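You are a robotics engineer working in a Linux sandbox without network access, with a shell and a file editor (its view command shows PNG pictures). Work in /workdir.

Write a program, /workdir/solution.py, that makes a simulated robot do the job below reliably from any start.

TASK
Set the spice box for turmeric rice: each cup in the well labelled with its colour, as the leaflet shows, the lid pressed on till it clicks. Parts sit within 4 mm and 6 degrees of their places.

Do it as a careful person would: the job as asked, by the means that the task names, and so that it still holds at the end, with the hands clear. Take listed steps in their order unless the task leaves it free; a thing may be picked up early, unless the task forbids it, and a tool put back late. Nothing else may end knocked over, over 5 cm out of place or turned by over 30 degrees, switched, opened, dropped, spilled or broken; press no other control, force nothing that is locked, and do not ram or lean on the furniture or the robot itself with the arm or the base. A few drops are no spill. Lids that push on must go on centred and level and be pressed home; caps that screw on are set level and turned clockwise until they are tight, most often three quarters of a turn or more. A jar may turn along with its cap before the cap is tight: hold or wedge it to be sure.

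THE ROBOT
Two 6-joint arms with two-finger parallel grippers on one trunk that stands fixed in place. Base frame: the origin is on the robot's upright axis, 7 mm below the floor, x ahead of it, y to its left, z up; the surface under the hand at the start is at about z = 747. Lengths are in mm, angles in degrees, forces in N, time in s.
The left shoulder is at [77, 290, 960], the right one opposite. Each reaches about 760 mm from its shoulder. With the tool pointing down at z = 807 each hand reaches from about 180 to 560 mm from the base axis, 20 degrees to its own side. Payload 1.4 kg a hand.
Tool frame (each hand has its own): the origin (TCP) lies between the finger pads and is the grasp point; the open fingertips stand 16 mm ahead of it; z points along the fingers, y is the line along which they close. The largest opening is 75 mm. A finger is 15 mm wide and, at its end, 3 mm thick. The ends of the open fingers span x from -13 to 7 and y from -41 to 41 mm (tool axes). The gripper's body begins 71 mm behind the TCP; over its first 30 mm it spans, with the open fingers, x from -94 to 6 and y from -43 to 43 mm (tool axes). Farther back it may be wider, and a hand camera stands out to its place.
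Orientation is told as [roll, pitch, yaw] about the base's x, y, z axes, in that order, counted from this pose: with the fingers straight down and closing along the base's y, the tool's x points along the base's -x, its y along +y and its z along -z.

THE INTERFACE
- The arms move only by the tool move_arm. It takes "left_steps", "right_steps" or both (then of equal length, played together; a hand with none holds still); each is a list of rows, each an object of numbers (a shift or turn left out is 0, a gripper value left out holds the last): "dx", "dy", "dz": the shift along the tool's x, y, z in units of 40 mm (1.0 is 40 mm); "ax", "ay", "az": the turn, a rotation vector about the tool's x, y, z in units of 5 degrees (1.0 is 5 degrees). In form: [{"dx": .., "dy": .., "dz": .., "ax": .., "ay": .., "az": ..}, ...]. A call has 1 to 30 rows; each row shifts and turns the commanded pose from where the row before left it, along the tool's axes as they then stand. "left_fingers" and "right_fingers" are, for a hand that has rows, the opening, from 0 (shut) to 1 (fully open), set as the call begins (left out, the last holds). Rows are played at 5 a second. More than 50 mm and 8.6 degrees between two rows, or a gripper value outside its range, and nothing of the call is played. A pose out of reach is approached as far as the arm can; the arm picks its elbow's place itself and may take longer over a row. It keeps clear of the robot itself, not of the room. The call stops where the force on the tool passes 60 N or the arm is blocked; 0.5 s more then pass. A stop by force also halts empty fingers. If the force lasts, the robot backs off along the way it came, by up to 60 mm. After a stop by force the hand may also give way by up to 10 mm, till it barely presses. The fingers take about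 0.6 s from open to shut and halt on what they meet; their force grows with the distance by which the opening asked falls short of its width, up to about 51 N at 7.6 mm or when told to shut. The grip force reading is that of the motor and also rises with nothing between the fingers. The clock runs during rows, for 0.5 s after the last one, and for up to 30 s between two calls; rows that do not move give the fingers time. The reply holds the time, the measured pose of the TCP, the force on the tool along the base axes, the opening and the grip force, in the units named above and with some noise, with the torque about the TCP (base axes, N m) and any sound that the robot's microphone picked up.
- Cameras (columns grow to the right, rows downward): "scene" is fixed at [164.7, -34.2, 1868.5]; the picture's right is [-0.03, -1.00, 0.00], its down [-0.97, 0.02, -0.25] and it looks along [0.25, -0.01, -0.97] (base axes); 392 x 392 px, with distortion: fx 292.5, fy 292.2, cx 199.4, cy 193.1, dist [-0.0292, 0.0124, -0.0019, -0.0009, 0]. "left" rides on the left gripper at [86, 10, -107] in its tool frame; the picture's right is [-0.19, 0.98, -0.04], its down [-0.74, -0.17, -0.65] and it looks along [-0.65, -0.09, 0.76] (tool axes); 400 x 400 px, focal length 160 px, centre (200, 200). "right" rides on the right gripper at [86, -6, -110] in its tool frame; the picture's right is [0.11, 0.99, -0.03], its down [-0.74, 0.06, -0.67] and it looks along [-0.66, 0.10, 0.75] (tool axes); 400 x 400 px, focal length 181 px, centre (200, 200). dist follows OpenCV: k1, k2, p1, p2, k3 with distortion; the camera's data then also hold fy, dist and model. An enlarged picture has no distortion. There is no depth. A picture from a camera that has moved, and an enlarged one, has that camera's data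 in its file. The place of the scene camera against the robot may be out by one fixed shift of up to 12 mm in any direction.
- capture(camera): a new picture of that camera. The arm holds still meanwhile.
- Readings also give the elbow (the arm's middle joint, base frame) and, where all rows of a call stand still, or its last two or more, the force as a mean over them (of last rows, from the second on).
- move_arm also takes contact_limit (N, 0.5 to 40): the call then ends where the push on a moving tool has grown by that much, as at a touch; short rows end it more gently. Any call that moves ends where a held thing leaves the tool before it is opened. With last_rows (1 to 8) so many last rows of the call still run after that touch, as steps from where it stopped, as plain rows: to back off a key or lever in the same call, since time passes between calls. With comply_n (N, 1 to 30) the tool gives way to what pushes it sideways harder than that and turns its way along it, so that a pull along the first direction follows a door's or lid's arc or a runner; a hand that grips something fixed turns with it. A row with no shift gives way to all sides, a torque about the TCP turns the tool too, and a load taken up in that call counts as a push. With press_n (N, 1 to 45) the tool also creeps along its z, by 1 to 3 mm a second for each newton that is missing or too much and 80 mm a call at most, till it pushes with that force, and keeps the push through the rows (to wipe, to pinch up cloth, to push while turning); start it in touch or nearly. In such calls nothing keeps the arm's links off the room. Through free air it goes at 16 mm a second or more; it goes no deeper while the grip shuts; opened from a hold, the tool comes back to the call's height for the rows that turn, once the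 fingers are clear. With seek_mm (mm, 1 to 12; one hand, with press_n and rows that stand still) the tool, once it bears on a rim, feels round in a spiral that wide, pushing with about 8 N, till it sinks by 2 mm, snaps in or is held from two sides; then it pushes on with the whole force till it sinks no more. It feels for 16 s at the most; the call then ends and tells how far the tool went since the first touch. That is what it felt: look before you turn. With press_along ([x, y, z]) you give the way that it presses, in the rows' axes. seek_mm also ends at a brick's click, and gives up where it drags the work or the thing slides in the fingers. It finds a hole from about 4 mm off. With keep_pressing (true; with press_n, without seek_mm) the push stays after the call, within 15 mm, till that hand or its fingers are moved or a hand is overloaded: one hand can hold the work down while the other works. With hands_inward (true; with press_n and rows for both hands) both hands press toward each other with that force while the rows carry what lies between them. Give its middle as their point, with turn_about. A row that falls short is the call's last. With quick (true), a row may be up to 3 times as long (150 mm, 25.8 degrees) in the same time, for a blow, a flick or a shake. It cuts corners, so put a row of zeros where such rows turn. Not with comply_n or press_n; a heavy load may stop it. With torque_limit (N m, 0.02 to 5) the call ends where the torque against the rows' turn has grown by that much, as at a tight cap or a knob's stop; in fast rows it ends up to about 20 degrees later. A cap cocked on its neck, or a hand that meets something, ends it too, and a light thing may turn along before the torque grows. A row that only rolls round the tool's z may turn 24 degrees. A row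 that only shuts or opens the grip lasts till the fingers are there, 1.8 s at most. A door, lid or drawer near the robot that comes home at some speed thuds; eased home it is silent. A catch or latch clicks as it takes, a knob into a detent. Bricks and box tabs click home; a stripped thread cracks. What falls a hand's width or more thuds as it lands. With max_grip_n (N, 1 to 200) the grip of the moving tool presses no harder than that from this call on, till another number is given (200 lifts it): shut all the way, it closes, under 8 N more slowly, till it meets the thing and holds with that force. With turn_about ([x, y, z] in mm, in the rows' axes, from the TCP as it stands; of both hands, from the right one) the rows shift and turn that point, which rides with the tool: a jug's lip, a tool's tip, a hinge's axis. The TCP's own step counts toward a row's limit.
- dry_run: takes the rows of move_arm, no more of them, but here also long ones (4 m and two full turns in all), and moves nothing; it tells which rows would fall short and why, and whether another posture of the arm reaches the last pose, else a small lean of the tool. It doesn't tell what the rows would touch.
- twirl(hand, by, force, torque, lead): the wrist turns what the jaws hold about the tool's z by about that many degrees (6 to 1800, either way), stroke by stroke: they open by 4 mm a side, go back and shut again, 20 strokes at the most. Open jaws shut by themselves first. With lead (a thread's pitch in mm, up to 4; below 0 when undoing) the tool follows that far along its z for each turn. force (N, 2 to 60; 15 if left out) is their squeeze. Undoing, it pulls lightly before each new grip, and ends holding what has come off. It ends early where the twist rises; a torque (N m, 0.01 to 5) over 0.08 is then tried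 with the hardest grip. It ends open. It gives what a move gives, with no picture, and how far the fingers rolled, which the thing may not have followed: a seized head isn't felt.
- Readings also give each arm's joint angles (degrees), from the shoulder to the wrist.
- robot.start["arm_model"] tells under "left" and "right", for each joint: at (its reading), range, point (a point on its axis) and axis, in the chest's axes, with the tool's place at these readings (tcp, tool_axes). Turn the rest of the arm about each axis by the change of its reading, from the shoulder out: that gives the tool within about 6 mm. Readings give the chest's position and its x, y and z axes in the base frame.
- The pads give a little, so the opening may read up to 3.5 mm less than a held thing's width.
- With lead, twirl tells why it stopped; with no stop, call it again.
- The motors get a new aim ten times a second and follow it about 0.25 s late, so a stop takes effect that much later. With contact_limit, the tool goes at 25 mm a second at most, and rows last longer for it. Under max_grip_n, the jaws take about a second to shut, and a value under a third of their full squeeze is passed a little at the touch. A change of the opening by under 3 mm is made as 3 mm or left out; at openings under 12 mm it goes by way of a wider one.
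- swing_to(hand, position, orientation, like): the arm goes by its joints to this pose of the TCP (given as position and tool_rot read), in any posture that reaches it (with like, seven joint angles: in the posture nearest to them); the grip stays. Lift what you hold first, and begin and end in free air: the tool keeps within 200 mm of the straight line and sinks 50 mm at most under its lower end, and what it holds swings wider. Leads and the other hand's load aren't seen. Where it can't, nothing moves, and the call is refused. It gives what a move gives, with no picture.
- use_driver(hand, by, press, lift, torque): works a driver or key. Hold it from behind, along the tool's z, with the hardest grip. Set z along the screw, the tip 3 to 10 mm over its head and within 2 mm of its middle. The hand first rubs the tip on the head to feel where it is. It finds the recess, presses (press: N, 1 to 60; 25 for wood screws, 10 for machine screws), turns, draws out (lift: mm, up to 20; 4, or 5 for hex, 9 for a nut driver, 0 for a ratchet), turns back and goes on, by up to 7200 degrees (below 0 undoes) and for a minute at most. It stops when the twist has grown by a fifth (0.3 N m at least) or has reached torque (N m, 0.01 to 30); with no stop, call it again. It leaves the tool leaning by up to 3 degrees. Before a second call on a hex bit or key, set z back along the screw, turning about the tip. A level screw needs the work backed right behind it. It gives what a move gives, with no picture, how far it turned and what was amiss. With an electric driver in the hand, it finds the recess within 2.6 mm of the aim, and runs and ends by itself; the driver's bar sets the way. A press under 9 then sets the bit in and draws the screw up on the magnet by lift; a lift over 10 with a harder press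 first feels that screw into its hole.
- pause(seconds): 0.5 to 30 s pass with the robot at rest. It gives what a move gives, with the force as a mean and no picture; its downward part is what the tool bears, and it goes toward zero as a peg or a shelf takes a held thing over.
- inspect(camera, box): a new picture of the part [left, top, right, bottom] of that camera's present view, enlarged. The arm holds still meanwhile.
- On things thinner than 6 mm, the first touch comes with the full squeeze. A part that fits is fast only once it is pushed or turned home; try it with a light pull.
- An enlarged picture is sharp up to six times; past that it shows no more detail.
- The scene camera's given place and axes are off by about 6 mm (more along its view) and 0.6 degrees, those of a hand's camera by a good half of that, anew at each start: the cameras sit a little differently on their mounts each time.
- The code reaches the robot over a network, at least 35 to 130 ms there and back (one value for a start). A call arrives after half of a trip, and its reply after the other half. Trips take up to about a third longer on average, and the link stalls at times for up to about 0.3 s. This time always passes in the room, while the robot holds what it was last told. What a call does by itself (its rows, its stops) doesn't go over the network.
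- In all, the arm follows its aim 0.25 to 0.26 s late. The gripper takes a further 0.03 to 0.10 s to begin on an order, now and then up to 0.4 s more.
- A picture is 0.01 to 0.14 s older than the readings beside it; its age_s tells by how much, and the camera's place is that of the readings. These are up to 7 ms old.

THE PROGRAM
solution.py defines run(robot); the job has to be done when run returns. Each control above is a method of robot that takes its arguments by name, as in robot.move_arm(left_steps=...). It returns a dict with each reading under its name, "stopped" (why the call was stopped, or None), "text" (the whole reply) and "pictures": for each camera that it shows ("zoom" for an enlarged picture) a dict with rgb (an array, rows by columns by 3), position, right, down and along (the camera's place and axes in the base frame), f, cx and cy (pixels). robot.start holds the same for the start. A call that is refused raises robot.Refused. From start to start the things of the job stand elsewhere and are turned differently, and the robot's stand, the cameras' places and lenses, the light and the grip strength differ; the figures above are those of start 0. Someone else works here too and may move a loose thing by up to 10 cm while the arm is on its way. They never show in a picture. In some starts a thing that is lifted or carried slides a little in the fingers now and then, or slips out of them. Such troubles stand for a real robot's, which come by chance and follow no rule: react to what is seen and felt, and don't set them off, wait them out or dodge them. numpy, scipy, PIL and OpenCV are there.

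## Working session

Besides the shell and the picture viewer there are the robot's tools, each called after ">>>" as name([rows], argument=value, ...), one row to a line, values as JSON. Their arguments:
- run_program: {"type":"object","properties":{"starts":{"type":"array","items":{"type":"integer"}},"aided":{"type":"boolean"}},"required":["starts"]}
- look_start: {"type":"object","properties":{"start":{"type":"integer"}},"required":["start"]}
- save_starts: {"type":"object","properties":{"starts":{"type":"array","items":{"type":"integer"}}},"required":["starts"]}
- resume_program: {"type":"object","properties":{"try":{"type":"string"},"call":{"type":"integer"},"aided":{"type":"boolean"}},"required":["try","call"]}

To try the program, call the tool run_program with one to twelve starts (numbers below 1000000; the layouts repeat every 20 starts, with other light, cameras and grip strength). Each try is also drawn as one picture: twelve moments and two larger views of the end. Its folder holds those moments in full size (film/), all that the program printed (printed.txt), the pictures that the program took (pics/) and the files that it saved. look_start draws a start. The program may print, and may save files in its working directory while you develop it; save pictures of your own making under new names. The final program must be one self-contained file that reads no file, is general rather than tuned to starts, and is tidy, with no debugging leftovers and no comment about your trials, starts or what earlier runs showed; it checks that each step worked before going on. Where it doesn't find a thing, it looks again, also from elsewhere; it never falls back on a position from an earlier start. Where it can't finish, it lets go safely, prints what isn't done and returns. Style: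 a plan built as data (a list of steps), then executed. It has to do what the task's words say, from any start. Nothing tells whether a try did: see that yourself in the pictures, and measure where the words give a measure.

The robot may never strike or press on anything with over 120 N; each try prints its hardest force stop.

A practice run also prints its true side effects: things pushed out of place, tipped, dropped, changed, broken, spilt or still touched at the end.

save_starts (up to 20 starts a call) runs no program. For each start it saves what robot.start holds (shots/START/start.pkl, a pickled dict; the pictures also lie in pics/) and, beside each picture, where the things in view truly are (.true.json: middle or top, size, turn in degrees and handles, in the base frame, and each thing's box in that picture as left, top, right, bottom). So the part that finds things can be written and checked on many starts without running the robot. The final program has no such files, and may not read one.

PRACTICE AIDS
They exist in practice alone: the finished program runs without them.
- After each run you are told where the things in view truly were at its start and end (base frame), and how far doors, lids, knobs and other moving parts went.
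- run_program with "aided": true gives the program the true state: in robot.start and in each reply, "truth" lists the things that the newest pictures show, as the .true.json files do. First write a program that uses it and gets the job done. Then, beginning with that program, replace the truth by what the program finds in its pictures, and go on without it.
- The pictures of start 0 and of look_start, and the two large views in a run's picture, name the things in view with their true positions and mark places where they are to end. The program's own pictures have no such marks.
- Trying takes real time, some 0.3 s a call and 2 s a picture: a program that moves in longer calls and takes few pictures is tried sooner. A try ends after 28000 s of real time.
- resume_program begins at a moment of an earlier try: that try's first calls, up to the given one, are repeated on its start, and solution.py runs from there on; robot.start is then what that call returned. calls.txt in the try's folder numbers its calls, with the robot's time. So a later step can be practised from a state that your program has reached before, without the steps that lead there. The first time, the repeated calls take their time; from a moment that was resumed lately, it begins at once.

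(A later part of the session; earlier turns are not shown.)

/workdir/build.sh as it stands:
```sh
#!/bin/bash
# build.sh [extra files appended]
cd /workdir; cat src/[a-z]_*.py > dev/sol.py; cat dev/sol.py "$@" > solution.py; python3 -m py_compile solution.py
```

```bash
cd /workdir && cat src/f_skills.py src/g_plan.py; cat dev/dbg.py; cat dev/e10.py
```

```text
# ---------------------------------------------------------------- handling
# "see" stands for a function that finds a part near a guessed pose: see(arm, guess, reach).

CUP_SQUEEZE, WALL_SQUEEZE, KNOB_SQUEEZE = 25, 40, 200
KNOB_OPENING = 55.0
CUP_PUSHES, LID_PUSHES = (2, 4, 7, 10), (6, 12, 18, 24, 30, 36, 42, 48)
LID_SEAT = 46.5 * UP
NEARLY_DOWN = 2.5   # a part seen less than this over its seat is in it
LEAST_BITE = 6.0    # a cup that has slid till it hangs by less gets a new grip


def pinch(scene, grip, heading, pose, see, top, width, opening, squeeze):
    """Pinch a part of some width below a point on its top. Tells the part's pose."""
    arm = grip.arm

    def above(mm):
        return pinching(apply(pose, top - grip.bite * UP) + mm * UP, heading, grip.tilt)

    scene.bring(arm, above(55), opening)
    pose = see(arm, pose, 16)
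    for mm in (grip.bite + 8, 0):
        for _ in range(4):
            arm.settle(above(mm), 1.2, stride=8.0, tries=2)
            pose = see(arm, pose, 5)
            miss = length((arm.pose - above(mm))[:3, 3] * (1, 1, 0.7))
            if not 2.0 < miss < 12:
                break
        if miss > 5:
            raise Trouble("the fingers did not get round the part")
    arm.shut(squeeze)
    if abs(arm.opening - width) > 4:
        arm.open_to(opening)
        raise Trouble("the fingers did not close on the part")
    return pose


def lift(scene, arm, name, pose, see):
    """Lift a pinched part and see how it hangs."""
    scene.in_hand, scene.offers, arm.held = name, 0, inverse(arm.pose) @ pose
    see_held(arm, see)
    arm.settle(shifted(arm.target, 45 * UP), 2.5, stride=10.0, tries=3)
    see_held(arm, see)


def see_held(arm, see):
    pose = see(arm, arm.pose @ arm.held, 7)
    arm.held = inverse(arm.pose) @ pose


def offset_from_seat(scene, arm, foot, see):
    """Where the held part's foot is seen from its seat in the box."""
    see_held(arm, see)
    scene.see_box(arm)
    return (arm.pose @ arm.held - scene.in_box(foot))[:3, 3]


def hover_over_seat(scene, arm, foot, heading, see, heights):
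    """Bring the held part over its seat in the box, at falling heights."""
    scene.bring(arm, carrying(arm, scene.in_box(foot), heading, heights[0]))
    for reach, above in zip((16, 5, 5), heights):
        see_held(arm, see)
        scene.see_box(arm, reach)
        arm.settle(carrying(arm, scene.in_box(foot), heading, above), 1.5, stride=8.0, tries=3)


def steer_in(scene, arm, foot, see, depth):
    """Steer the held part by eye down into a seat that is so deep, till it is there or borne."""
    upright = arm.target
    for count in range(30):
        offset = offset_from_seat(scene, arm, foot, see)
        miss, over = length(offset[:2]), offset[2] - depth
        centred = miss < (2.5 if over < -2 else 0.7 + 0.06 * count)
        if centred and (offset[2] < NEARLY_DOWN or (over < 1.5 and arm.bearing() > 1.5)):
            return
        if arm.bearing() > 6 or length((arm.pose - arm.target)[:2, 3]) > 12 or (over < 1 and miss > 3.5):
            arm.relax()
            step = 7 * UP
        else:
            step = -np.r_[0.7 * offset[:2], 4.0 if centred else max(over - 2.5, 0.0)]
        arm.move(at_position(upright, arm.target[:3, 3] + step))
    raise Trouble("the part did not go into its seat")


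def lower_till_borne(arm, expected):
    arm.move(shifted(arm.target, -expected * UP), stride=4.0)
    for _ in range(8):
        before = arm.pose[2, 3]
        arm.push(-2.5 * UP)
        if before - arm.pose[2, 3] < 0.8:
            return
    raise Trouble("nothing bore the part")


def let_go(arm, gap):
    arm.relax()
    arm.open_to(arm.opening + 2 * gap)
    arm.held = None
    arm.move(shifted(arm.target, 26 * UP), stride=4.0, rest=0)
    arm.move(shifted(arm.target, 45 * UP), stride=15.0)


def set_down(scene, spot, heading, see):
    """Stand the held part on the table and let go of it. Tells the part's pose."""
    arm = scene.holder
    scene.bring(arm, carrying(arm, spot, heading, 30))
    see_held(arm, see)
    arm.settle(carrying(arm, spot, heading, 12), 2.5, stride=8.0, tries=2)
    lower_till_borne(arm, 13)
    pose = frame((arm.pose @ arm.held)[:3, 3])
    let_go(arm, WIDE_GAP)
    return pose


# -- the box

def draw_box_nearer(scene):
    """Slide the box toward the arms if a well is out of their reach."""
    def see(arm, guess, reach):
        scene.box = guess
        scene.see_box(arm, reach)
        return scene.box

    worst = worst_well(scene, np.zeros(3))
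    if worst < WORST_WELL_COST:
        return
    (cost, shift), (grip_cost, grip, heading, top) = plan_pull(scene), wall_grip(scene)
    if cost < worst - 0.5 and grip_cost < np.inf:
        pinch(scene, grip, heading, scene.box, see, apply(inverse(scene.box), top),
              (BOX_R - BOX_INNER_R) * scene.size, WALL_OPENING, WALL_SQUEEZE)
        slide_box(scene, grip.arm, shift, see)


def slide_box(scene, arm, shift, see):
    start, free_trim, held, way = arm.target, arm.trim, inverse(arm.pose) @ scene.box, unit(shift)
    try:
        for _ in range(int(length(shift) / 6) + 15):
            done = (arm.pose - start)[:3, 3] @ way
            if done > length(shift):
                break
            arm.move(shifted(start, (done + 10) * way + 2 * UP), stride=6.0)
            arm.learn(most=0.35)
    finally:
        arm.trim = free_trim
        arm.relax()
        guess = arm.pose @ held
        let_go(arm, (WALL_OPENING - arm.opening) / 2)
    see(arm, guess, 16)


# -- cups

def cup_seer(scene, spice):
    def see(arm, guess, reach):
        cover = scene.obstacles(but=spice)[1:]
        if scene.over_box(guess[:3, 3]):
            cover.append(Tube(scene.box, -1e3, BOX_R * scene.size, 0.0, DECK_H * scene.size - 0.5))
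        return scene.see_cup(arm, guess, reach, cover)
    return see


def take_cup(scene, spice):
    """Lift a cup by the grip that gets it to its well most easily."""
    cup = scene.loose[spice]
    here = cup_grips(scene, spice, cup)
    for name, used in scene.grips_used:
        if name == spice:
            here = {grip: Stance(cost + 0.4 * (grip.arm is used.arm) + (grip == used), heading)
                    for grip, (cost, heading) in here.items()}
    options = [(*shared_grip(here, there), onward) for _, there, onward in stations(scene, spice)]
    cost, grip, onward = min(options, key=lambda option: option[0] + option[2])
    if cost + onward == np.inf:
        raise Trouble("there is no way to bring the cup to its well")
    scene.grips_used.append((spice, grip))
    see = cup_seer(scene, spice)
    cup = pinch(scene, grip, here[grip].heading, cup, see, CUP_H * scene.size * UP,
                2 * CUP_R * scene.size, cup_opening(scene, cup), CUP_SQUEEZE)
    lift(scene, grip.arm, spice, cup, see)


def seat_cup(scene, spice, heading):
    arm, well, see = scene.holder, scene.well_of[spice], cup_seer(scene, spice)
    rim, depth = (BOX_H - FLOOR_H) * scene.size, (DECK_H - FLOOR_H) * scene.size
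    scene.offers += 1
    hover_over_seat(scene, arm, well, heading, see, (rim + 22, rim + 6, depth + 6))
    steer_in(scene, arm, well, see, depth)
    for newtons in CUP_PUSHES:
        arm.push(-newtons * UP)
        if offset_from_seat(scene, arm, well, see)[2] < NEARLY_DOWN + 0.3 * newtons:
            break
    else:
        raise Trouble("the cup did not go down into its well")
    let_go(arm, NARROW_GAP + 0.5)
    if not is_seated(scene, arm, spice):
        raise Trouble("the cup does not sit right in its well")


def is_seated(scene, arm, spice):
    """Look at a cup that seems to be in its well, and book it as seated or as loose."""
    well = scene.well_of[spice]
    scene.seated.setdefault(spice, well)
    scene.loose.pop(spice, None)
    try:
        scene.see_box(arm, 12)
    finally:
        scene.loose[spice] = scene.in_box(scene.seated.pop(spice))
    cup = scene.loose[spice] = cup_seer(scene, spice)(arm, scene.loose[spice], 4)
    eye, rim = apply(inverse(scene.in_box(well)), [apply(arm.pose, arm.mount[:3, 3]),
                                                   apply(cup, CUP_H * scene.size * UP)]) / scene.size
    aside = on_level(eye, rim, CUP_H) - CUP_H * UP
    if length(aside) < 3.5 and abs(rim[2] - CUP_H) < 7 and lean_of(inverse(scene.box) @ cup) < 7:
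        scene.seated[spice] = well + aside
        del scene.loose[spice]
    return spice in scene.seated


def next_station(scene, spice, may_seat):
    """Where the cup in hand is best put, and at what heading."""
    arm, tubes = scene.holder, scene.obstacles(but=spice)
    options = [(stance_to_put(arm, seat, cup_opening(scene, seat), tubes),
                min(onward, 100) + 200 * (scene.over_box(seat[:3, 3]) and not may_seat), seat)
               for seat, _, onward in stations(scene, spice)]
    stance, _, seat = min(options, key=lambda option: option[0].cost + option[1])
    if stance.cost == np.inf:
        raise Trouble("there is nowhere to put the cup")
    return seat, stance.heading


def place_cup(scene, spice):
    """Bring a cup into its well, by way of a free spot where one grip can't do it."""
    if scene.holder is None and length((scene.loose[spice] - scene.in_box(scene.well_of[spice]))[:3, 3]) < 10:
        if is_seated(scene, scene.look_down_on_box(), spice):
            return
    for _ in range(5):
        if scene.holder is None:
            draw_box_nearer(scene)
            take_cup(scene, spice)
        bite = CUP_H * scene.size - apply(inverse(scene.holder.held), PINCH)[2]
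        seat, heading = next_station(scene, spice, may_seat=bite > LEAST_BITE and scene.offers < 3)
        if scene.over_box(seat[:3, 3]):
            return seat_cup(scene, spice, heading)
        scene.loose[spice] = set_down(scene, seat, heading, cup_seer(scene, spice))
    raise Trouble("no grip on the cup reaches its well")


def check_cups(scene):
    """See that no cup has been unseated by the work on the others, and put right any that has."""
    if not scene.loose:
        arm = scene.look_down_on_box()
        for spice in SPICES:
            is_seated(scene, arm, spice)
    for spice in sorted(scene.loose, key=lambda spice: spice != scene.in_hand):
        place_cup(scene, spice)


# -- the lid

def take_lid(scene):
    height, tubes = KNOB_H * scene.size, scene.obstacles(but="lid")
    here, there = (grips_at(scene, apply(pose, height * UP), KNOB_BITES, KNOB_OPENING,
                            tubes + lid_tubes(pose, scene.size)[:1])
                   for pose in (scene.lid, scene.in_box(LID_SEAT)))
    _, grip = shared_grip(here, there)
    if grip is None:
        raise Trouble("there is no way to bring the lid to the box")
    scene.lid = pinch(scene, grip, here[grip].heading, scene.lid, scene.see_lid, height * UP,
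                      2 * KNOB_R * scene.size, KNOB_OPENING, KNOB_SQUEEZE)
    lift(scene, grip.arm, "lid", scene.lid, scene.see_lid)


def press_home(scene, arm):
    """Press the lid straight down by its knob, harder and harder, to one step beyond its click."""
    arm.heard = ""
    try:
        for newtons in LID_PUSHES:
            clicked = "snap" in arm.heard or "click" in arm.heard
            arm.push(-newtons * UP, apply(arm.pose @ arm.held, (KNOB_H - 8) * scene.size * UP))
            if clicked or length(offset_from_seat(scene, arm, LID_SEAT, scene.see_lid)[:2]) > 3:
                break
    finally:
        scene.clicked = "snap" in arm.heard or "click" in arm.heard
        arm.relax()


def lid_is_home(scene):
    arm = scene.look_down_on_box()
    scene.lid = scene.see_lid(arm, scene.lid, 12)
    scene.see_box(arm, 12)
    lid = inverse(scene.in_box(LID_SEAT)) @ scene.lid
    return length(lid[:2, 3]) < 3 and abs(lid[2, 3]) < 6 and lean_of(lid) < 4


def fit_lid(scene):
    if not scene.clicked:
        if scene.holder is None:
            take_lid(scene)
        arm, lip, seat = scene.holder, LIP_H * scene.size, scene.in_box(LID_SEAT)
        tubes = scene.obstacles(but="lid") + lid_tubes(seat, scene.size)[:1]
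        stance = stance_to_put(arm, seat, KNOB_OPENING, tubes)
        hover_over_seat(scene, arm, LID_SEAT, stance.heading, scene.see_lid, (lip + 25, lip + 14, lip + 6))
        steer_in(scene, arm, LID_SEAT, scene.see_lid, lip)
        press_home(scene, arm)
        if not scene.clicked:
            raise Trouble("the lid did not click")
    if scene.holder is not None:
        scene.lid = scene.in_box(LID_SEAT)
        scene.safe_z = scene.lid[2, 3] + KNOB_H * scene.size + 45
        let_go(scene.holder, 2 * WIDE_GAP)
    if not lid_is_home(scene):
        scene.clicked = False
        raise Trouble("the lid does not sit right")


def withdraw(scene):
    for arm in scene.arms:
        arm.park(scene.safe_z)


# ---------------------------------------------------------------- the plan

Step = namedtuple("Step", "what action")
PLAN = [
    Step("find the box and gauge the arms on it", Scene.gauge_arms),
    Step("read the wells' labels", Scene.read_labels),
    Step("find the lid", Scene.find_lid),
    Step("find free room on the table", Scene.map_table),
    Step("find the cups", Scene.find_cups),
    *(Step(f"put the {spice} cup in its well", partial(place_cup, spice=spice)) for spice in SPICES),
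    Step("check all the cups", check_cups),
    Step("press the lid on till it clicks", fit_lid),
    Step("take the hands away", withdraw),
]
ATTEMPTS = 7


def recover(scene):
    """Lift the hands clear and look again for whatever had been found."""
    arm = scene.holder
    if arm is not None:
        arm.play([], rest=5)
        if arm.opening < 15:
            scene.lose(arm)
        elif scene.clicked:
            return
    for arm in scene.arms:
        if arm.strain.any():
            arm.relax()
        arm.rise_to(scene.safe_z, stride=8.0)
    scene.bare[:] = False
    if scene.holder is None and scene.lid is not None:
        scene.find_lid()
    if scene.box is not None:
        scene.find_box()
    if scene.loose:
        scene.map_table()
        if scene.holder is None:
            scene.find_cups()


def carry_out(scene, step):
    """Try a step, with a new look round after each failure. Tells whether it got done."""
    for attempt in range(ATTEMPTS):
        try:
            if attempt:
                recover(scene)
            step.action(scene)
            return True
        except Trouble as trouble:
            print(f"{step.what}: {trouble}")
    return False


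def give_up(scene):
    """Put down what is in hand and take the hands away."""
    arm = scene.holder
    try:
        if arm is not None and scene.clicked:
            let_go(arm, 2 * WIDE_GAP)
        elif arm is not None:
            arm.rise_to(scene.safe_z, stride=8.0)
            if scene.in_hand == "lid":
                spot, heading = scene.lid, stance_to_put(arm, scene.lid, KNOB_OPENING, []).heading
            else:
                spot, heading = next_station(scene, scene.in_hand, may_seat=False)
            set_down(scene, spot, heading, lambda arm, guess, reach: guess)
        withdraw(scene)
    except Trouble as trouble:
        print(f"letting go: {trouble}")


def run(robot):
    scene = Scene(robot)
    for count, step in enumerate(PLAN):
        if not carry_out(scene, step):
            give_up(scene)
            print("Not done: " + "; ".join(step.what for step in PLAN[count:]))
            return
    print("The spice box is set and its lid has clicked.")


# ================================================================ DEBUG ADD-ON
import pickle, time, traceback, os, sys
np.set_printoptions(suppress=True, precision=2, linewidth=200)
DBG = dict(truth={}, views=[], n=0, scene=None, pic=None, t0=time.time())
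LOGF = open('log.txt', 'w')
def note(*a):
    print('[%d]' % DBG['n'], *a, file=LOGF, flush=True)
class Spy:
    def __init__(s, robot):
        s._r = robot; s.start = robot.start; s.Refused = robot.Refused; s._t(robot.start)
    def _t(s, r):
        t = r.get('truth')
        if t:
            t = t['things'] if isinstance(t, dict) else t
            for x in t:
                x.setdefault('tilt', 0); x.setdefault('yaw', 0)
                o = DBG['truth'].get(x['name'])
                if o and (np.abs(np.subtract(o['centre'], x['centre'])).max() > 1.5 or abs(o['tilt']-x['tilt'])>1):
                    note('      TRUTH', x['name'], x['centre'], 'tilt', x['tilt'], 'yaw', x['yaw'])
                    DBG['truth'][x['name']] = x
                elif not o: DBG['truth'][x['name']] = x
            DBG['now'] = {x['name']: x for x in t}
    def __getattr__(s, name):
        f = getattr(s._r, name)
        def call(**k):
            r = f(**k); DBG['n'] += 1
            if r.get('pictures'): s._t(r)
            odd = [l for l in r['text'].split('\n') if not l.startswith(('left_', 'right_', 'chest', 'left joints', 'right joints', 'time'))]
            if name not in ('capture', 'inspect') and (odd or r.get('stopped')): note('   REPLY', name, r.get('stopped'), odd)
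            return r
        return call
_vi = View.__init__
def _view(s, picture, camera, tool, opening):
    _vi(s, picture, camera, tool, opening); s.n = DBG['n']
    sc = DBG['scene']
    s.rec = dict(n=s.n, pic={k: v for k, v in picture.items() if k != 'rgb'}, camera=camera, tool=tool, opening=opening, truth=DBG.get('now'), fits=[], size=sc.size, table_z=sc.table_z, who=[f.name for f in traceback.extract_stack()[-7:-2] if f.name != 'wrapped_'])
    DBG['views'].append(s.rec)
View.__init__ = _view
_fit = Drawing.fit
def _f(s, guess, view, *a, **k):
    f = _fit(s, guess, view, *a, **k); o = s.outline
    view.rec['fits'].append(dict(kind=getattr(o, 'func', o).__name__, feet=getattr(o, 'keywords', {}).get('feet'), size=s.size, cover=[tuple(t) for t in s.cover], guess=guess, args=(a, k), pose=f.pose, support=f.support, count=f.count))
    return f
Drawing.fit = _f
def lastfit():
    v = DBG['views'][-1]
    if not v['fits']: return ''
    f = max([f for f in v['fits'] if f['kind'] == v['fits'][-1]['kind']], key=lambda f: f['support'])
    return '%s sup %.2f/%d at %s lean %.1f' % (f['kind'][:3], f['support'], f['count'], f['pose'][:3, 3].round(1), lean_of(f['pose']))
def brief(x):
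    if isinstance(x, Arm): return x.name
    if isinstance(x, np.ndarray): return str(x[:3, 3].round(1)) if x.shape == (4, 4) else (str(x.round(2)) if x.size < 10 else 'arr')
    if isinstance(x, (float, np.floating)): return '%.2f' % x
    if isinstance(x, (str, int, bool)) or x is None: return str(x)
    if isinstance(x, (tuple, list)) and len(x) < 9 and not (x and isinstance(x[0], (Tube, Sighting))): return '(' + ', '.join(brief(y) for y in x) + ')'
    return '.'
def watch(owner, name, after=None, before=False):
    g = globals()
    if (name not in g if owner is None else not hasattr(owner, name)): return
    f = g[name] if owner is None else getattr(owner, name)
    def wrapped_(*a, **k):
        if before: note('>>', name, *[brief(x) for x in a])
        try: r = f(*a, **k)
        except Trouble as t:
            note('  !!', name, t, lastfit()); raise
        if after: note('  ', name, after(r, *a))
        return r
    if owner is None: g[name] = wrapped_
    else: setattr(owner, name, wrapped_)
DBG['plays'] = []
_pl = Arm.play
def _p(s, *a, **k):
    try: _pl(s, *a, **k)
    finally: DBG['plays'].append(dict(n=DBG['n'], arm=s.name, aim=backward(shifted(s.aim, -s.base)), joints=s.joints, goal=s.goal, trim=s.trim, force=s.force, who=[f.name for f in traceback.extract_stack()[-7:-1] if f.name != 'wrapped_'], offsets=s.offsets, base=s.base))
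Arm.play = _p
_si = Scene.__init__
def _s(s, robot): DBG['scene'] = s; _si(s, robot)
Scene.__init__ = _s
def tpos(n):
    t = DBG['truth'].get(n); return np.r_[t['centre'][:2], t['foot_top_z'][0]] if t else np.full(3, np.nan)
RING = ["chilli powder", "curry leaf", "peanut", "cumin", "mustard seed", "urad dal"]
def ringok(s):
    a = [np.arctan2(s.well_of[k][1], s.well_of[k][0]) for k in RING]
    return 'RING_OK' if np.allclose(wrapped(np.diff(a)), np.pi / 3) and not s.well_of['turmeric'][:2].any() else 'RING_BAD'
for n in ('fit_box_near', 'see_box', 'see_cup', 'see_lid'): watch(Scene, n, lambda r, *a: lastfit())
watch(Scene, 'find_box', lambda r, s: (s.box[:3, 3], tpos('spice box')), True)
watch(Scene, 'read_labels', lambda r, s: ringok(s), True)
watch(Scene, 'find_lid', lambda r, s: (lastfit(), s.lid[:3, 3] - tpos('spice box lid')), True)
watch(Scene, 'find_cups', lambda r, s: ' '.join('%s %s' % (k[:4], (p[:3, 3] - np.nan_to_num(tpos(k + ' cup'))).round()) for k, p in s.loose.items()), True)
watch(None, 'calibrate', lambda r, arms, *a: 'box %s dia %.1f (true %s) misfit %.2f ' % (r[0][:3, 3], r[1] * 206, DBG['truth'].get('spice box', {}).get('size'), r[2]) + ' '.join(str(np.degrees(x.offsets)) + str(x.mount_error[:3, 3]) for x in arms))
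watch(None, 'best_assignment', lambda r, c: (r[0], 'lead %.2f' % r[1], np.array(c)[np.arange(len(c)), r[0]]))
watch(None, 'spice_tint', lambda r, *a: (r, lastfit()))
watch(None, 'small_rounds', lambda r, *a: len(r))
watch(None, 'wooden_rounds', lambda r, *a: r)
for n in ('pinch', 'seat_cup', 'set_down', 'slide_box', 'steer_in', 'press_home', 'let_go', 'place_cup', 'fit_lid', 'lid_is_home', 'check_cups', 'recover'): watch(None, n, lambda r, *a: 'done ' + brief(r), True)
watch(None, 'offset_from_seat', lambda r, sc, arm, *a: '%s  lag %s' % (r, (arm.target - arm.pose)[:3, 3].round(1)))
watch(None, 'best_route', lambda r, *a: brief(r))
watch(Arm, 'settle', lambda r, s, p, *a: '%s err %s rot %s' % (s.name, (s.pose - p)[:3, 3], np.degrees(turn_between(p, s.pose))))
watch(Arm, 'shut', lambda r, s, *a: (s.opening, 'size', round(DBG['scene'].size * 48, 1)))
watch(Arm, 'push', lambda r, s, *a: (a, s.force, (s.pose - s.target)[:3, 3], np.degrees(turn_between(s.target, s.pose))))
watch(None, 'see_held', lambda r, arm, *a: 'top in tool %s lean %.1f' % (apply(arm.held, CUP_H * DBG['scene'].size * UP), lean_of(arm.pose @ arm.held)))
watch(None, 'is_seated', lambda r, sc, arm, sp: (sp, r, (sc.seated[sp] - sc.well_of[sp]) if r else brief(inverse(sc.in_box(sc.well_of[sp])) @ sc.loose[sp])))
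watch(None, 'lid_is_home', lambda r, sc: brief(inverse(sc.in_box(LID_SEAT)) @ sc.lid))
watch(None, 'label_tints', lambda r, *a: None if r is None else np.round(r, 2).tolist())
watch(None, 'plan_pull', lambda r, *a: brief(r))
if 'PLAN' in globals():
    def _re(a):
        if isinstance(a, partial): return partial(_re(a.func), **a.keywords)
        return getattr(Scene, a.__name__, None) or globals()[a.__name__]
    PLAN = [Step(s.what, _re(s.action)) for s in PLAN]
if 'run' in globals(): _run = run
def run(robot):
    try: _run(Spy(robot))
    except Exception:
        note(traceback.format_exc()); print(traceback.format_exc()[-600:])
    note('END real %.0f s' % (time.time() - DBG['t0']))
    pickle.dump(dict(views=DBG['views'], truth=DBG['truth'], plays=DBG['plays']), open('views.pkl', 'wb'))

def _run(robot):
    scene = Scene(robot)
    for step in PLAN[:5]: carry_out(scene, step)
    rng = np.random.default_rng(int(abs(scene.box[0, 3]) * 100))
    for k, spice in enumerate(SPICES):
        try:
            take_cup(scene, spice)
            arm = scene.holder
            if k < 2:
                other = scene.loose[SPICES[5 + k]][:3, 3]; p = other + rng.uniform(10, 45) * level(rng.uniform(0, 7))
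            else:
                p = scene.box[:3, 3] + rng.uniform(40, 125) * level(arm.heading_to(scene.box[:3, 3]) + np.pi + (k - 4) * 0.7)
            pose = carrying(arm, frame(np.r_[p[:2], scene.table_z + 72 * scene.size]), arm.heading_to(p))
            scene.bring(arm, pose)
            arm.play([], 3, 75.0, max_grip_n=200); arm.held = None
            del scene.loose[spice]
            arm.move(shifted(arm.target, 60 * UP)); arm.look()
            t = DBG['truth'].get(spice + ' cup', {})
            for _ in range(2):
                c = np.array(DBG['truth'][spice + ' cup']['centre']); c = np.r_[c[:2] + rng.uniform(-30, 30, 2), scene.table_z]
                a, _ = next(scene.overviews([c], 260)); v = a.look(c, 80, 60); v.rec['tile'] = c; v.rec['spice'] = spice; v.rec['box'] = scene.box
            print(spice, 'r %.0f' % length((p - (other if k < 2 else scene.box[:3, 3]))[:2]), 'z', t.get('centre', [0, 0, 0])[2] - round(scene.table_z), 'tilt', t.get('tilt'))
        except Trouble as t:
            print(spice, t)
            for a in scene.arms: a.held = None
    scene.look_down_on_box()
    withdraw(scene)
```

```bash
cd /workdir && diff -r src src_bak_0104b | head -120; ./build.sh dev/dbg.py && cat dev/sumry.py dev/t15.py
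```

```text
diff -r src/a_head.py src_bak_0104b/a_head.py
33c33
< CUP_R, CUP_INNER_R, CUP_H, CUP_BEVEL = 24.0, 22.8, 34.6, 2.5
---
> CUP_R, CUP_INNER_R, CUP_H = 24.0, 22.8, 34.6
38d37
< FALLEN = 15.0  # degrees of lean from which a cup no longer stands
106,110d104
< 
< 
< def on_level(eye, points, z):
<     """Where the lines of sight to some points meet a height."""
<     return eye + (points - eye) * (z - eye[2]) / (points[..., 2:] - eye[2])
diff -r src/b_see.py src_bak_0104b/b_see.py
129,132d128
< def cup_middle(pose, size):
<     return apply(pose, CUP_H / 2 * size * UP)
< 
< 
134,137c130
<     if lean_of(pose) > FALLEN:
<         radius = np.hypot(CUP_R, CUP_H / 2) * size
<         return Tube(frame(cup_middle(pose, size)), -1e3, radius, -radius, radius)
<     return Tube(pose, -1e3, CUP_R * size - less, min(less, 0.0), CUP_H * size - less)
---
>     return Tube(pose, -1e3, CUP_R * size - less, 0.0, CUP_H * size - less)
169,174c162,163
<     rim, heel = circle(CUP_H * UP, CUP_R, 72), circle(CUP_BEVEL * UP, CUP_R, 60)
<     if eye[2] > CUP_H:
<         parts = [circle(CUP_H * UP, CUP_INNER_R, 72, TO_PALE), rim, near_side(heel, eye)]
<     else:
<         sole = circle(0 * UP, CUP_R - CUP_BEVEL, 60)
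<         parts = [near_side(rim, eye), near_side(heel, eye), sole if eye[2] < 0 else near_side(sole, eye)]
---
>     parts = [circle(CUP_H * UP, CUP_INNER_R, 72, TO_PALE), circle(CUP_H * UP, CUP_R, 72),
>              near_side(circle(2.5 * UP, CUP_R, 60), eye)]
361,368d349
< def edge_field(view, grid):
<     """How the edges run at each grid point: cosine and sine of twice their angle, by their strength."""
<     above = cv2.GaussianBlur(sample(view.log, view.project(grid)), (0, 0), 0.6)
<     along_x, along_y = np.gradient(above, axis=(0, 1))
<     weight = view.shows(grid) / ((along_x ** 2 + along_y ** 2).sum(axis=-1) + 0.004)
<     return (along_x ** 2 - along_y ** 2).sum(axis=-1) * weight, 2 * (along_x * along_y).sum(axis=-1) * weight
< 
< 
373c354,359
<     straight, slanted = edge_field(view, grid)
---
>     pixels = view.project(grid)
>     above = cv2.GaussianBlur(sample(view.log, pixels), (0, 0), 0.6)
>     along_x, along_y = np.gradient(above, axis=(0, 1))
>     weight = view.shows(grid) / ((along_x ** 2 + along_y ** 2).sum(axis=-1) + 0.004)
>     straight = (along_x ** 2 - along_y ** 2).sum(axis=-1) * weight
>     slanted = 2 * (along_x * along_y).sum(axis=-1) * weight
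380,404d365
< 
< 
< def cup_shapes(view, place, size, known):
<     """Scores and poses of what may be a cup lying any way round, with its middle level with a place."""
<     cell = 1.5
<     grid = place + cell * np.mgrid[-60:61, -60:61, :1][..., 0].transpose(1, 2, 0)
<     beyond = on_level(view.eye, grid, place[2] - 2 * CUP_H).reshape(-1, 3)
<     fields = np.array(edge_field(view, grid)) * ~hidden(beyond, view.eye, known).reshape(grid.shape[:2])
<     found = []
<     for lean in np.radians(np.arange(0, 181, 15)):
<         for heading in np.linspace(0, 2 * np.pi, 1 + int(24 * np.sin(lean)), endpoint=False):
<             pose = frame(place, lean * level(heading)) @ frame(-CUP_H / 2 * size * UP)
<             rows = cup_outline(apply(inverse(pose), view.eye) / size)
<             here, on = (on_level(view.eye, apply(pose, size * rows[:, :3] + mm * rows[:, 3:6]), place[2])
<                         for mm in (0, 0.1))
<             twice = 2 * np.arctan2((on - here)[:, 0], -(on - here)[:, 1])
<             cells = np.clip(np.round((here - place)[:, :2] / cell), -35, 35).astype(int) + 35
<             score = 0
<             for field, values in zip(fields, (np.cos(twice), np.sin(twice))):
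<                 kernel = np.zeros((71, 71))
<                 np.add.at(kernel, tuple(cells.T), values / len(rows))
<                 score = score + correlate(field, kernel)
<             best = grid[np.unravel_index(score.argmax(), score.shape)]
<             found.append((score.max(), shifted(pose, best - place)))
<     return found
diff -r src/d_scene.py src_bak_0104b/d_scene.py
303a304,308
> def on_level(eye, point, z):
>     """Where the line of sight to a point meets a height."""
>     return eye + (point - eye) * (z - eye[2]) / (point[2] - eye[2])
> 
> 
import sys,re,glob
for d in sys.argv[1:]:
  for f in sorted(glob.glob(f'/workdir/runs/{d}*/log.txt')):
    L=open(f).read().split('\n');out=[];n=0;last=None
    for l in L:
        if 'calibrate' in l: out.append('cal '+' '.join(re.search(r'dia (\S+) \(true \[?(\S+?)[,)].*misfit (\S+)',l).groups()))
        elif 'best_assignment' in l: out.append(re.search(r'lead (\S+?)\'',l).group(0)[:-1])
        elif 'RING_BAD' in l: out.append('RING_BAD')
        elif '>> pinch ' in l: m=re.search(r'\((\w)\w+, (\d+)\S+, (\S+)\)',l);out.append('\n   take%s%s/%.0f'%(m[1].upper(),m[2],float(m[3])*57.3) if 0 else '%s%s/%.0f'%(m[1].upper(),m[2],float(m[3])*57.3))
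        elif '>> set_down' in l: out.append('down')
        elif '>> slide_box' in l: out.append('SLIDE')
        elif '>> steer_in' in l: n=0
        elif 'offset_from_seat [' in l: n+=1
        elif 'steer_in done' in l: out.append('in%d;'%n)
        elif '  push (' in l: last=max(last or 0,abs(float(re.search(r'([-\d.]+)\s*\]\)',l)[1])))
        elif '>> seat_cup' in l or '>> press_home' in l: last=0
        elif 'seat_cup done' in l and last>2: out.append('p%d'%last)
        elif 'press_home done' in l: out.append('push%d'%last)
        elif 'REPLY' in l and 'snap' not in l: out.append('{'+l.replace('   REPLY move_arm','')[:90]+'}')
        elif '!!' in l:
            k=l.split()[0]
            if not any(o.startswith('!!'+k) for o in out[-1:]): out.append('!!'+k+' '.join(l.split()[2:])[:90])
        elif 'END' in l or 'Error' in l: out.append(l)
    print(f.split('/')[-2],' '.join(out))
from rec import *
import time
def face(view,pose,size):
    eye=apply(inverse(pose),view.eye)/size
    z=CUP_H-2 if eye[2]>CUP_H/2 else 0
    pts=apply(pose,size*disc(z*UP,.7*CUP_R))
    c=view.colours(pts,.8);c2=view.colours(pts,3)
    if len(c)<10: return ''
    m=c.mean(0)+2
    return 'ang %.0f hue %s tex %.3f'%(np.degrees(np.arcsin(unit(eye-z*UP)[2])),np.log(m[:2]/m[1:]),np.median(np.abs(np.log((c.mean(1)+5)/(c2.mean(1)+5)))))
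ims=[]
for run in sys.argv[1:]:
    for v in load(run)['views']:
        if 'tile' not in v or v['spice']+' cup' not in v['truth']: continue
        t0=time.time();view=mkview(v);size=v['size'];T=v['truth'][v['spice']+' cup']
        known=[cup_tube(frame(x['centre'],(np.radians(x['tilt']),0,0))@frame(-CUP_H/2*size*UP),size) for n,x in v['truth'].items() if n.endswith(' cup') and x is not T]
        box=v['box']
        cover=known+[Tube(box,BOX_INNER_R*size,BOX_R*size,0,BOX_H*size),Tube(box,-1e3,BOX_R*size,0,DECK_H*size-.5)]
        G=sorted((g for z in (25,45,65) for g in cup_shapes(view,v['tile']+z*UP,size,known)),key=lambda g:-g[0])[:24]
        D=Drawing(cup_outline,size,cover)
        F=[D.fit(g[1],view,2.5,15,20) for g in G]
        ok=[length(np.cross(unit(cup_middle(f.pose,size)-view.eye),T['centre']-view.eye))<16 for f in F]
        k=int(np.argmax([f.support*min(1,f.count/90) for f in F]));f=F[k]
        print(run[-3:],v['spice'][:4],'tilt',T['tilt'],'got %.0f'%lean_of(f.pose),'rank',k,'sup %.2f/%d'%(f.support,f.count),(cup_middle(f.pose,size)-T['centre']).round(),'false %.2f'%max([0]+[x.support*min(1,x.count/90) for x,o in zip(F,ok) if not o]),face(view,f.pose,size))
        if abs(lean_of(f.pose)-T['tilt'])>12 or not ok[k]: ims.append(overlay(view,D,f.pose,run[-3:]+v['spice'],300))
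print(time.time()-t0)
sheet(ims[:15],5)
```

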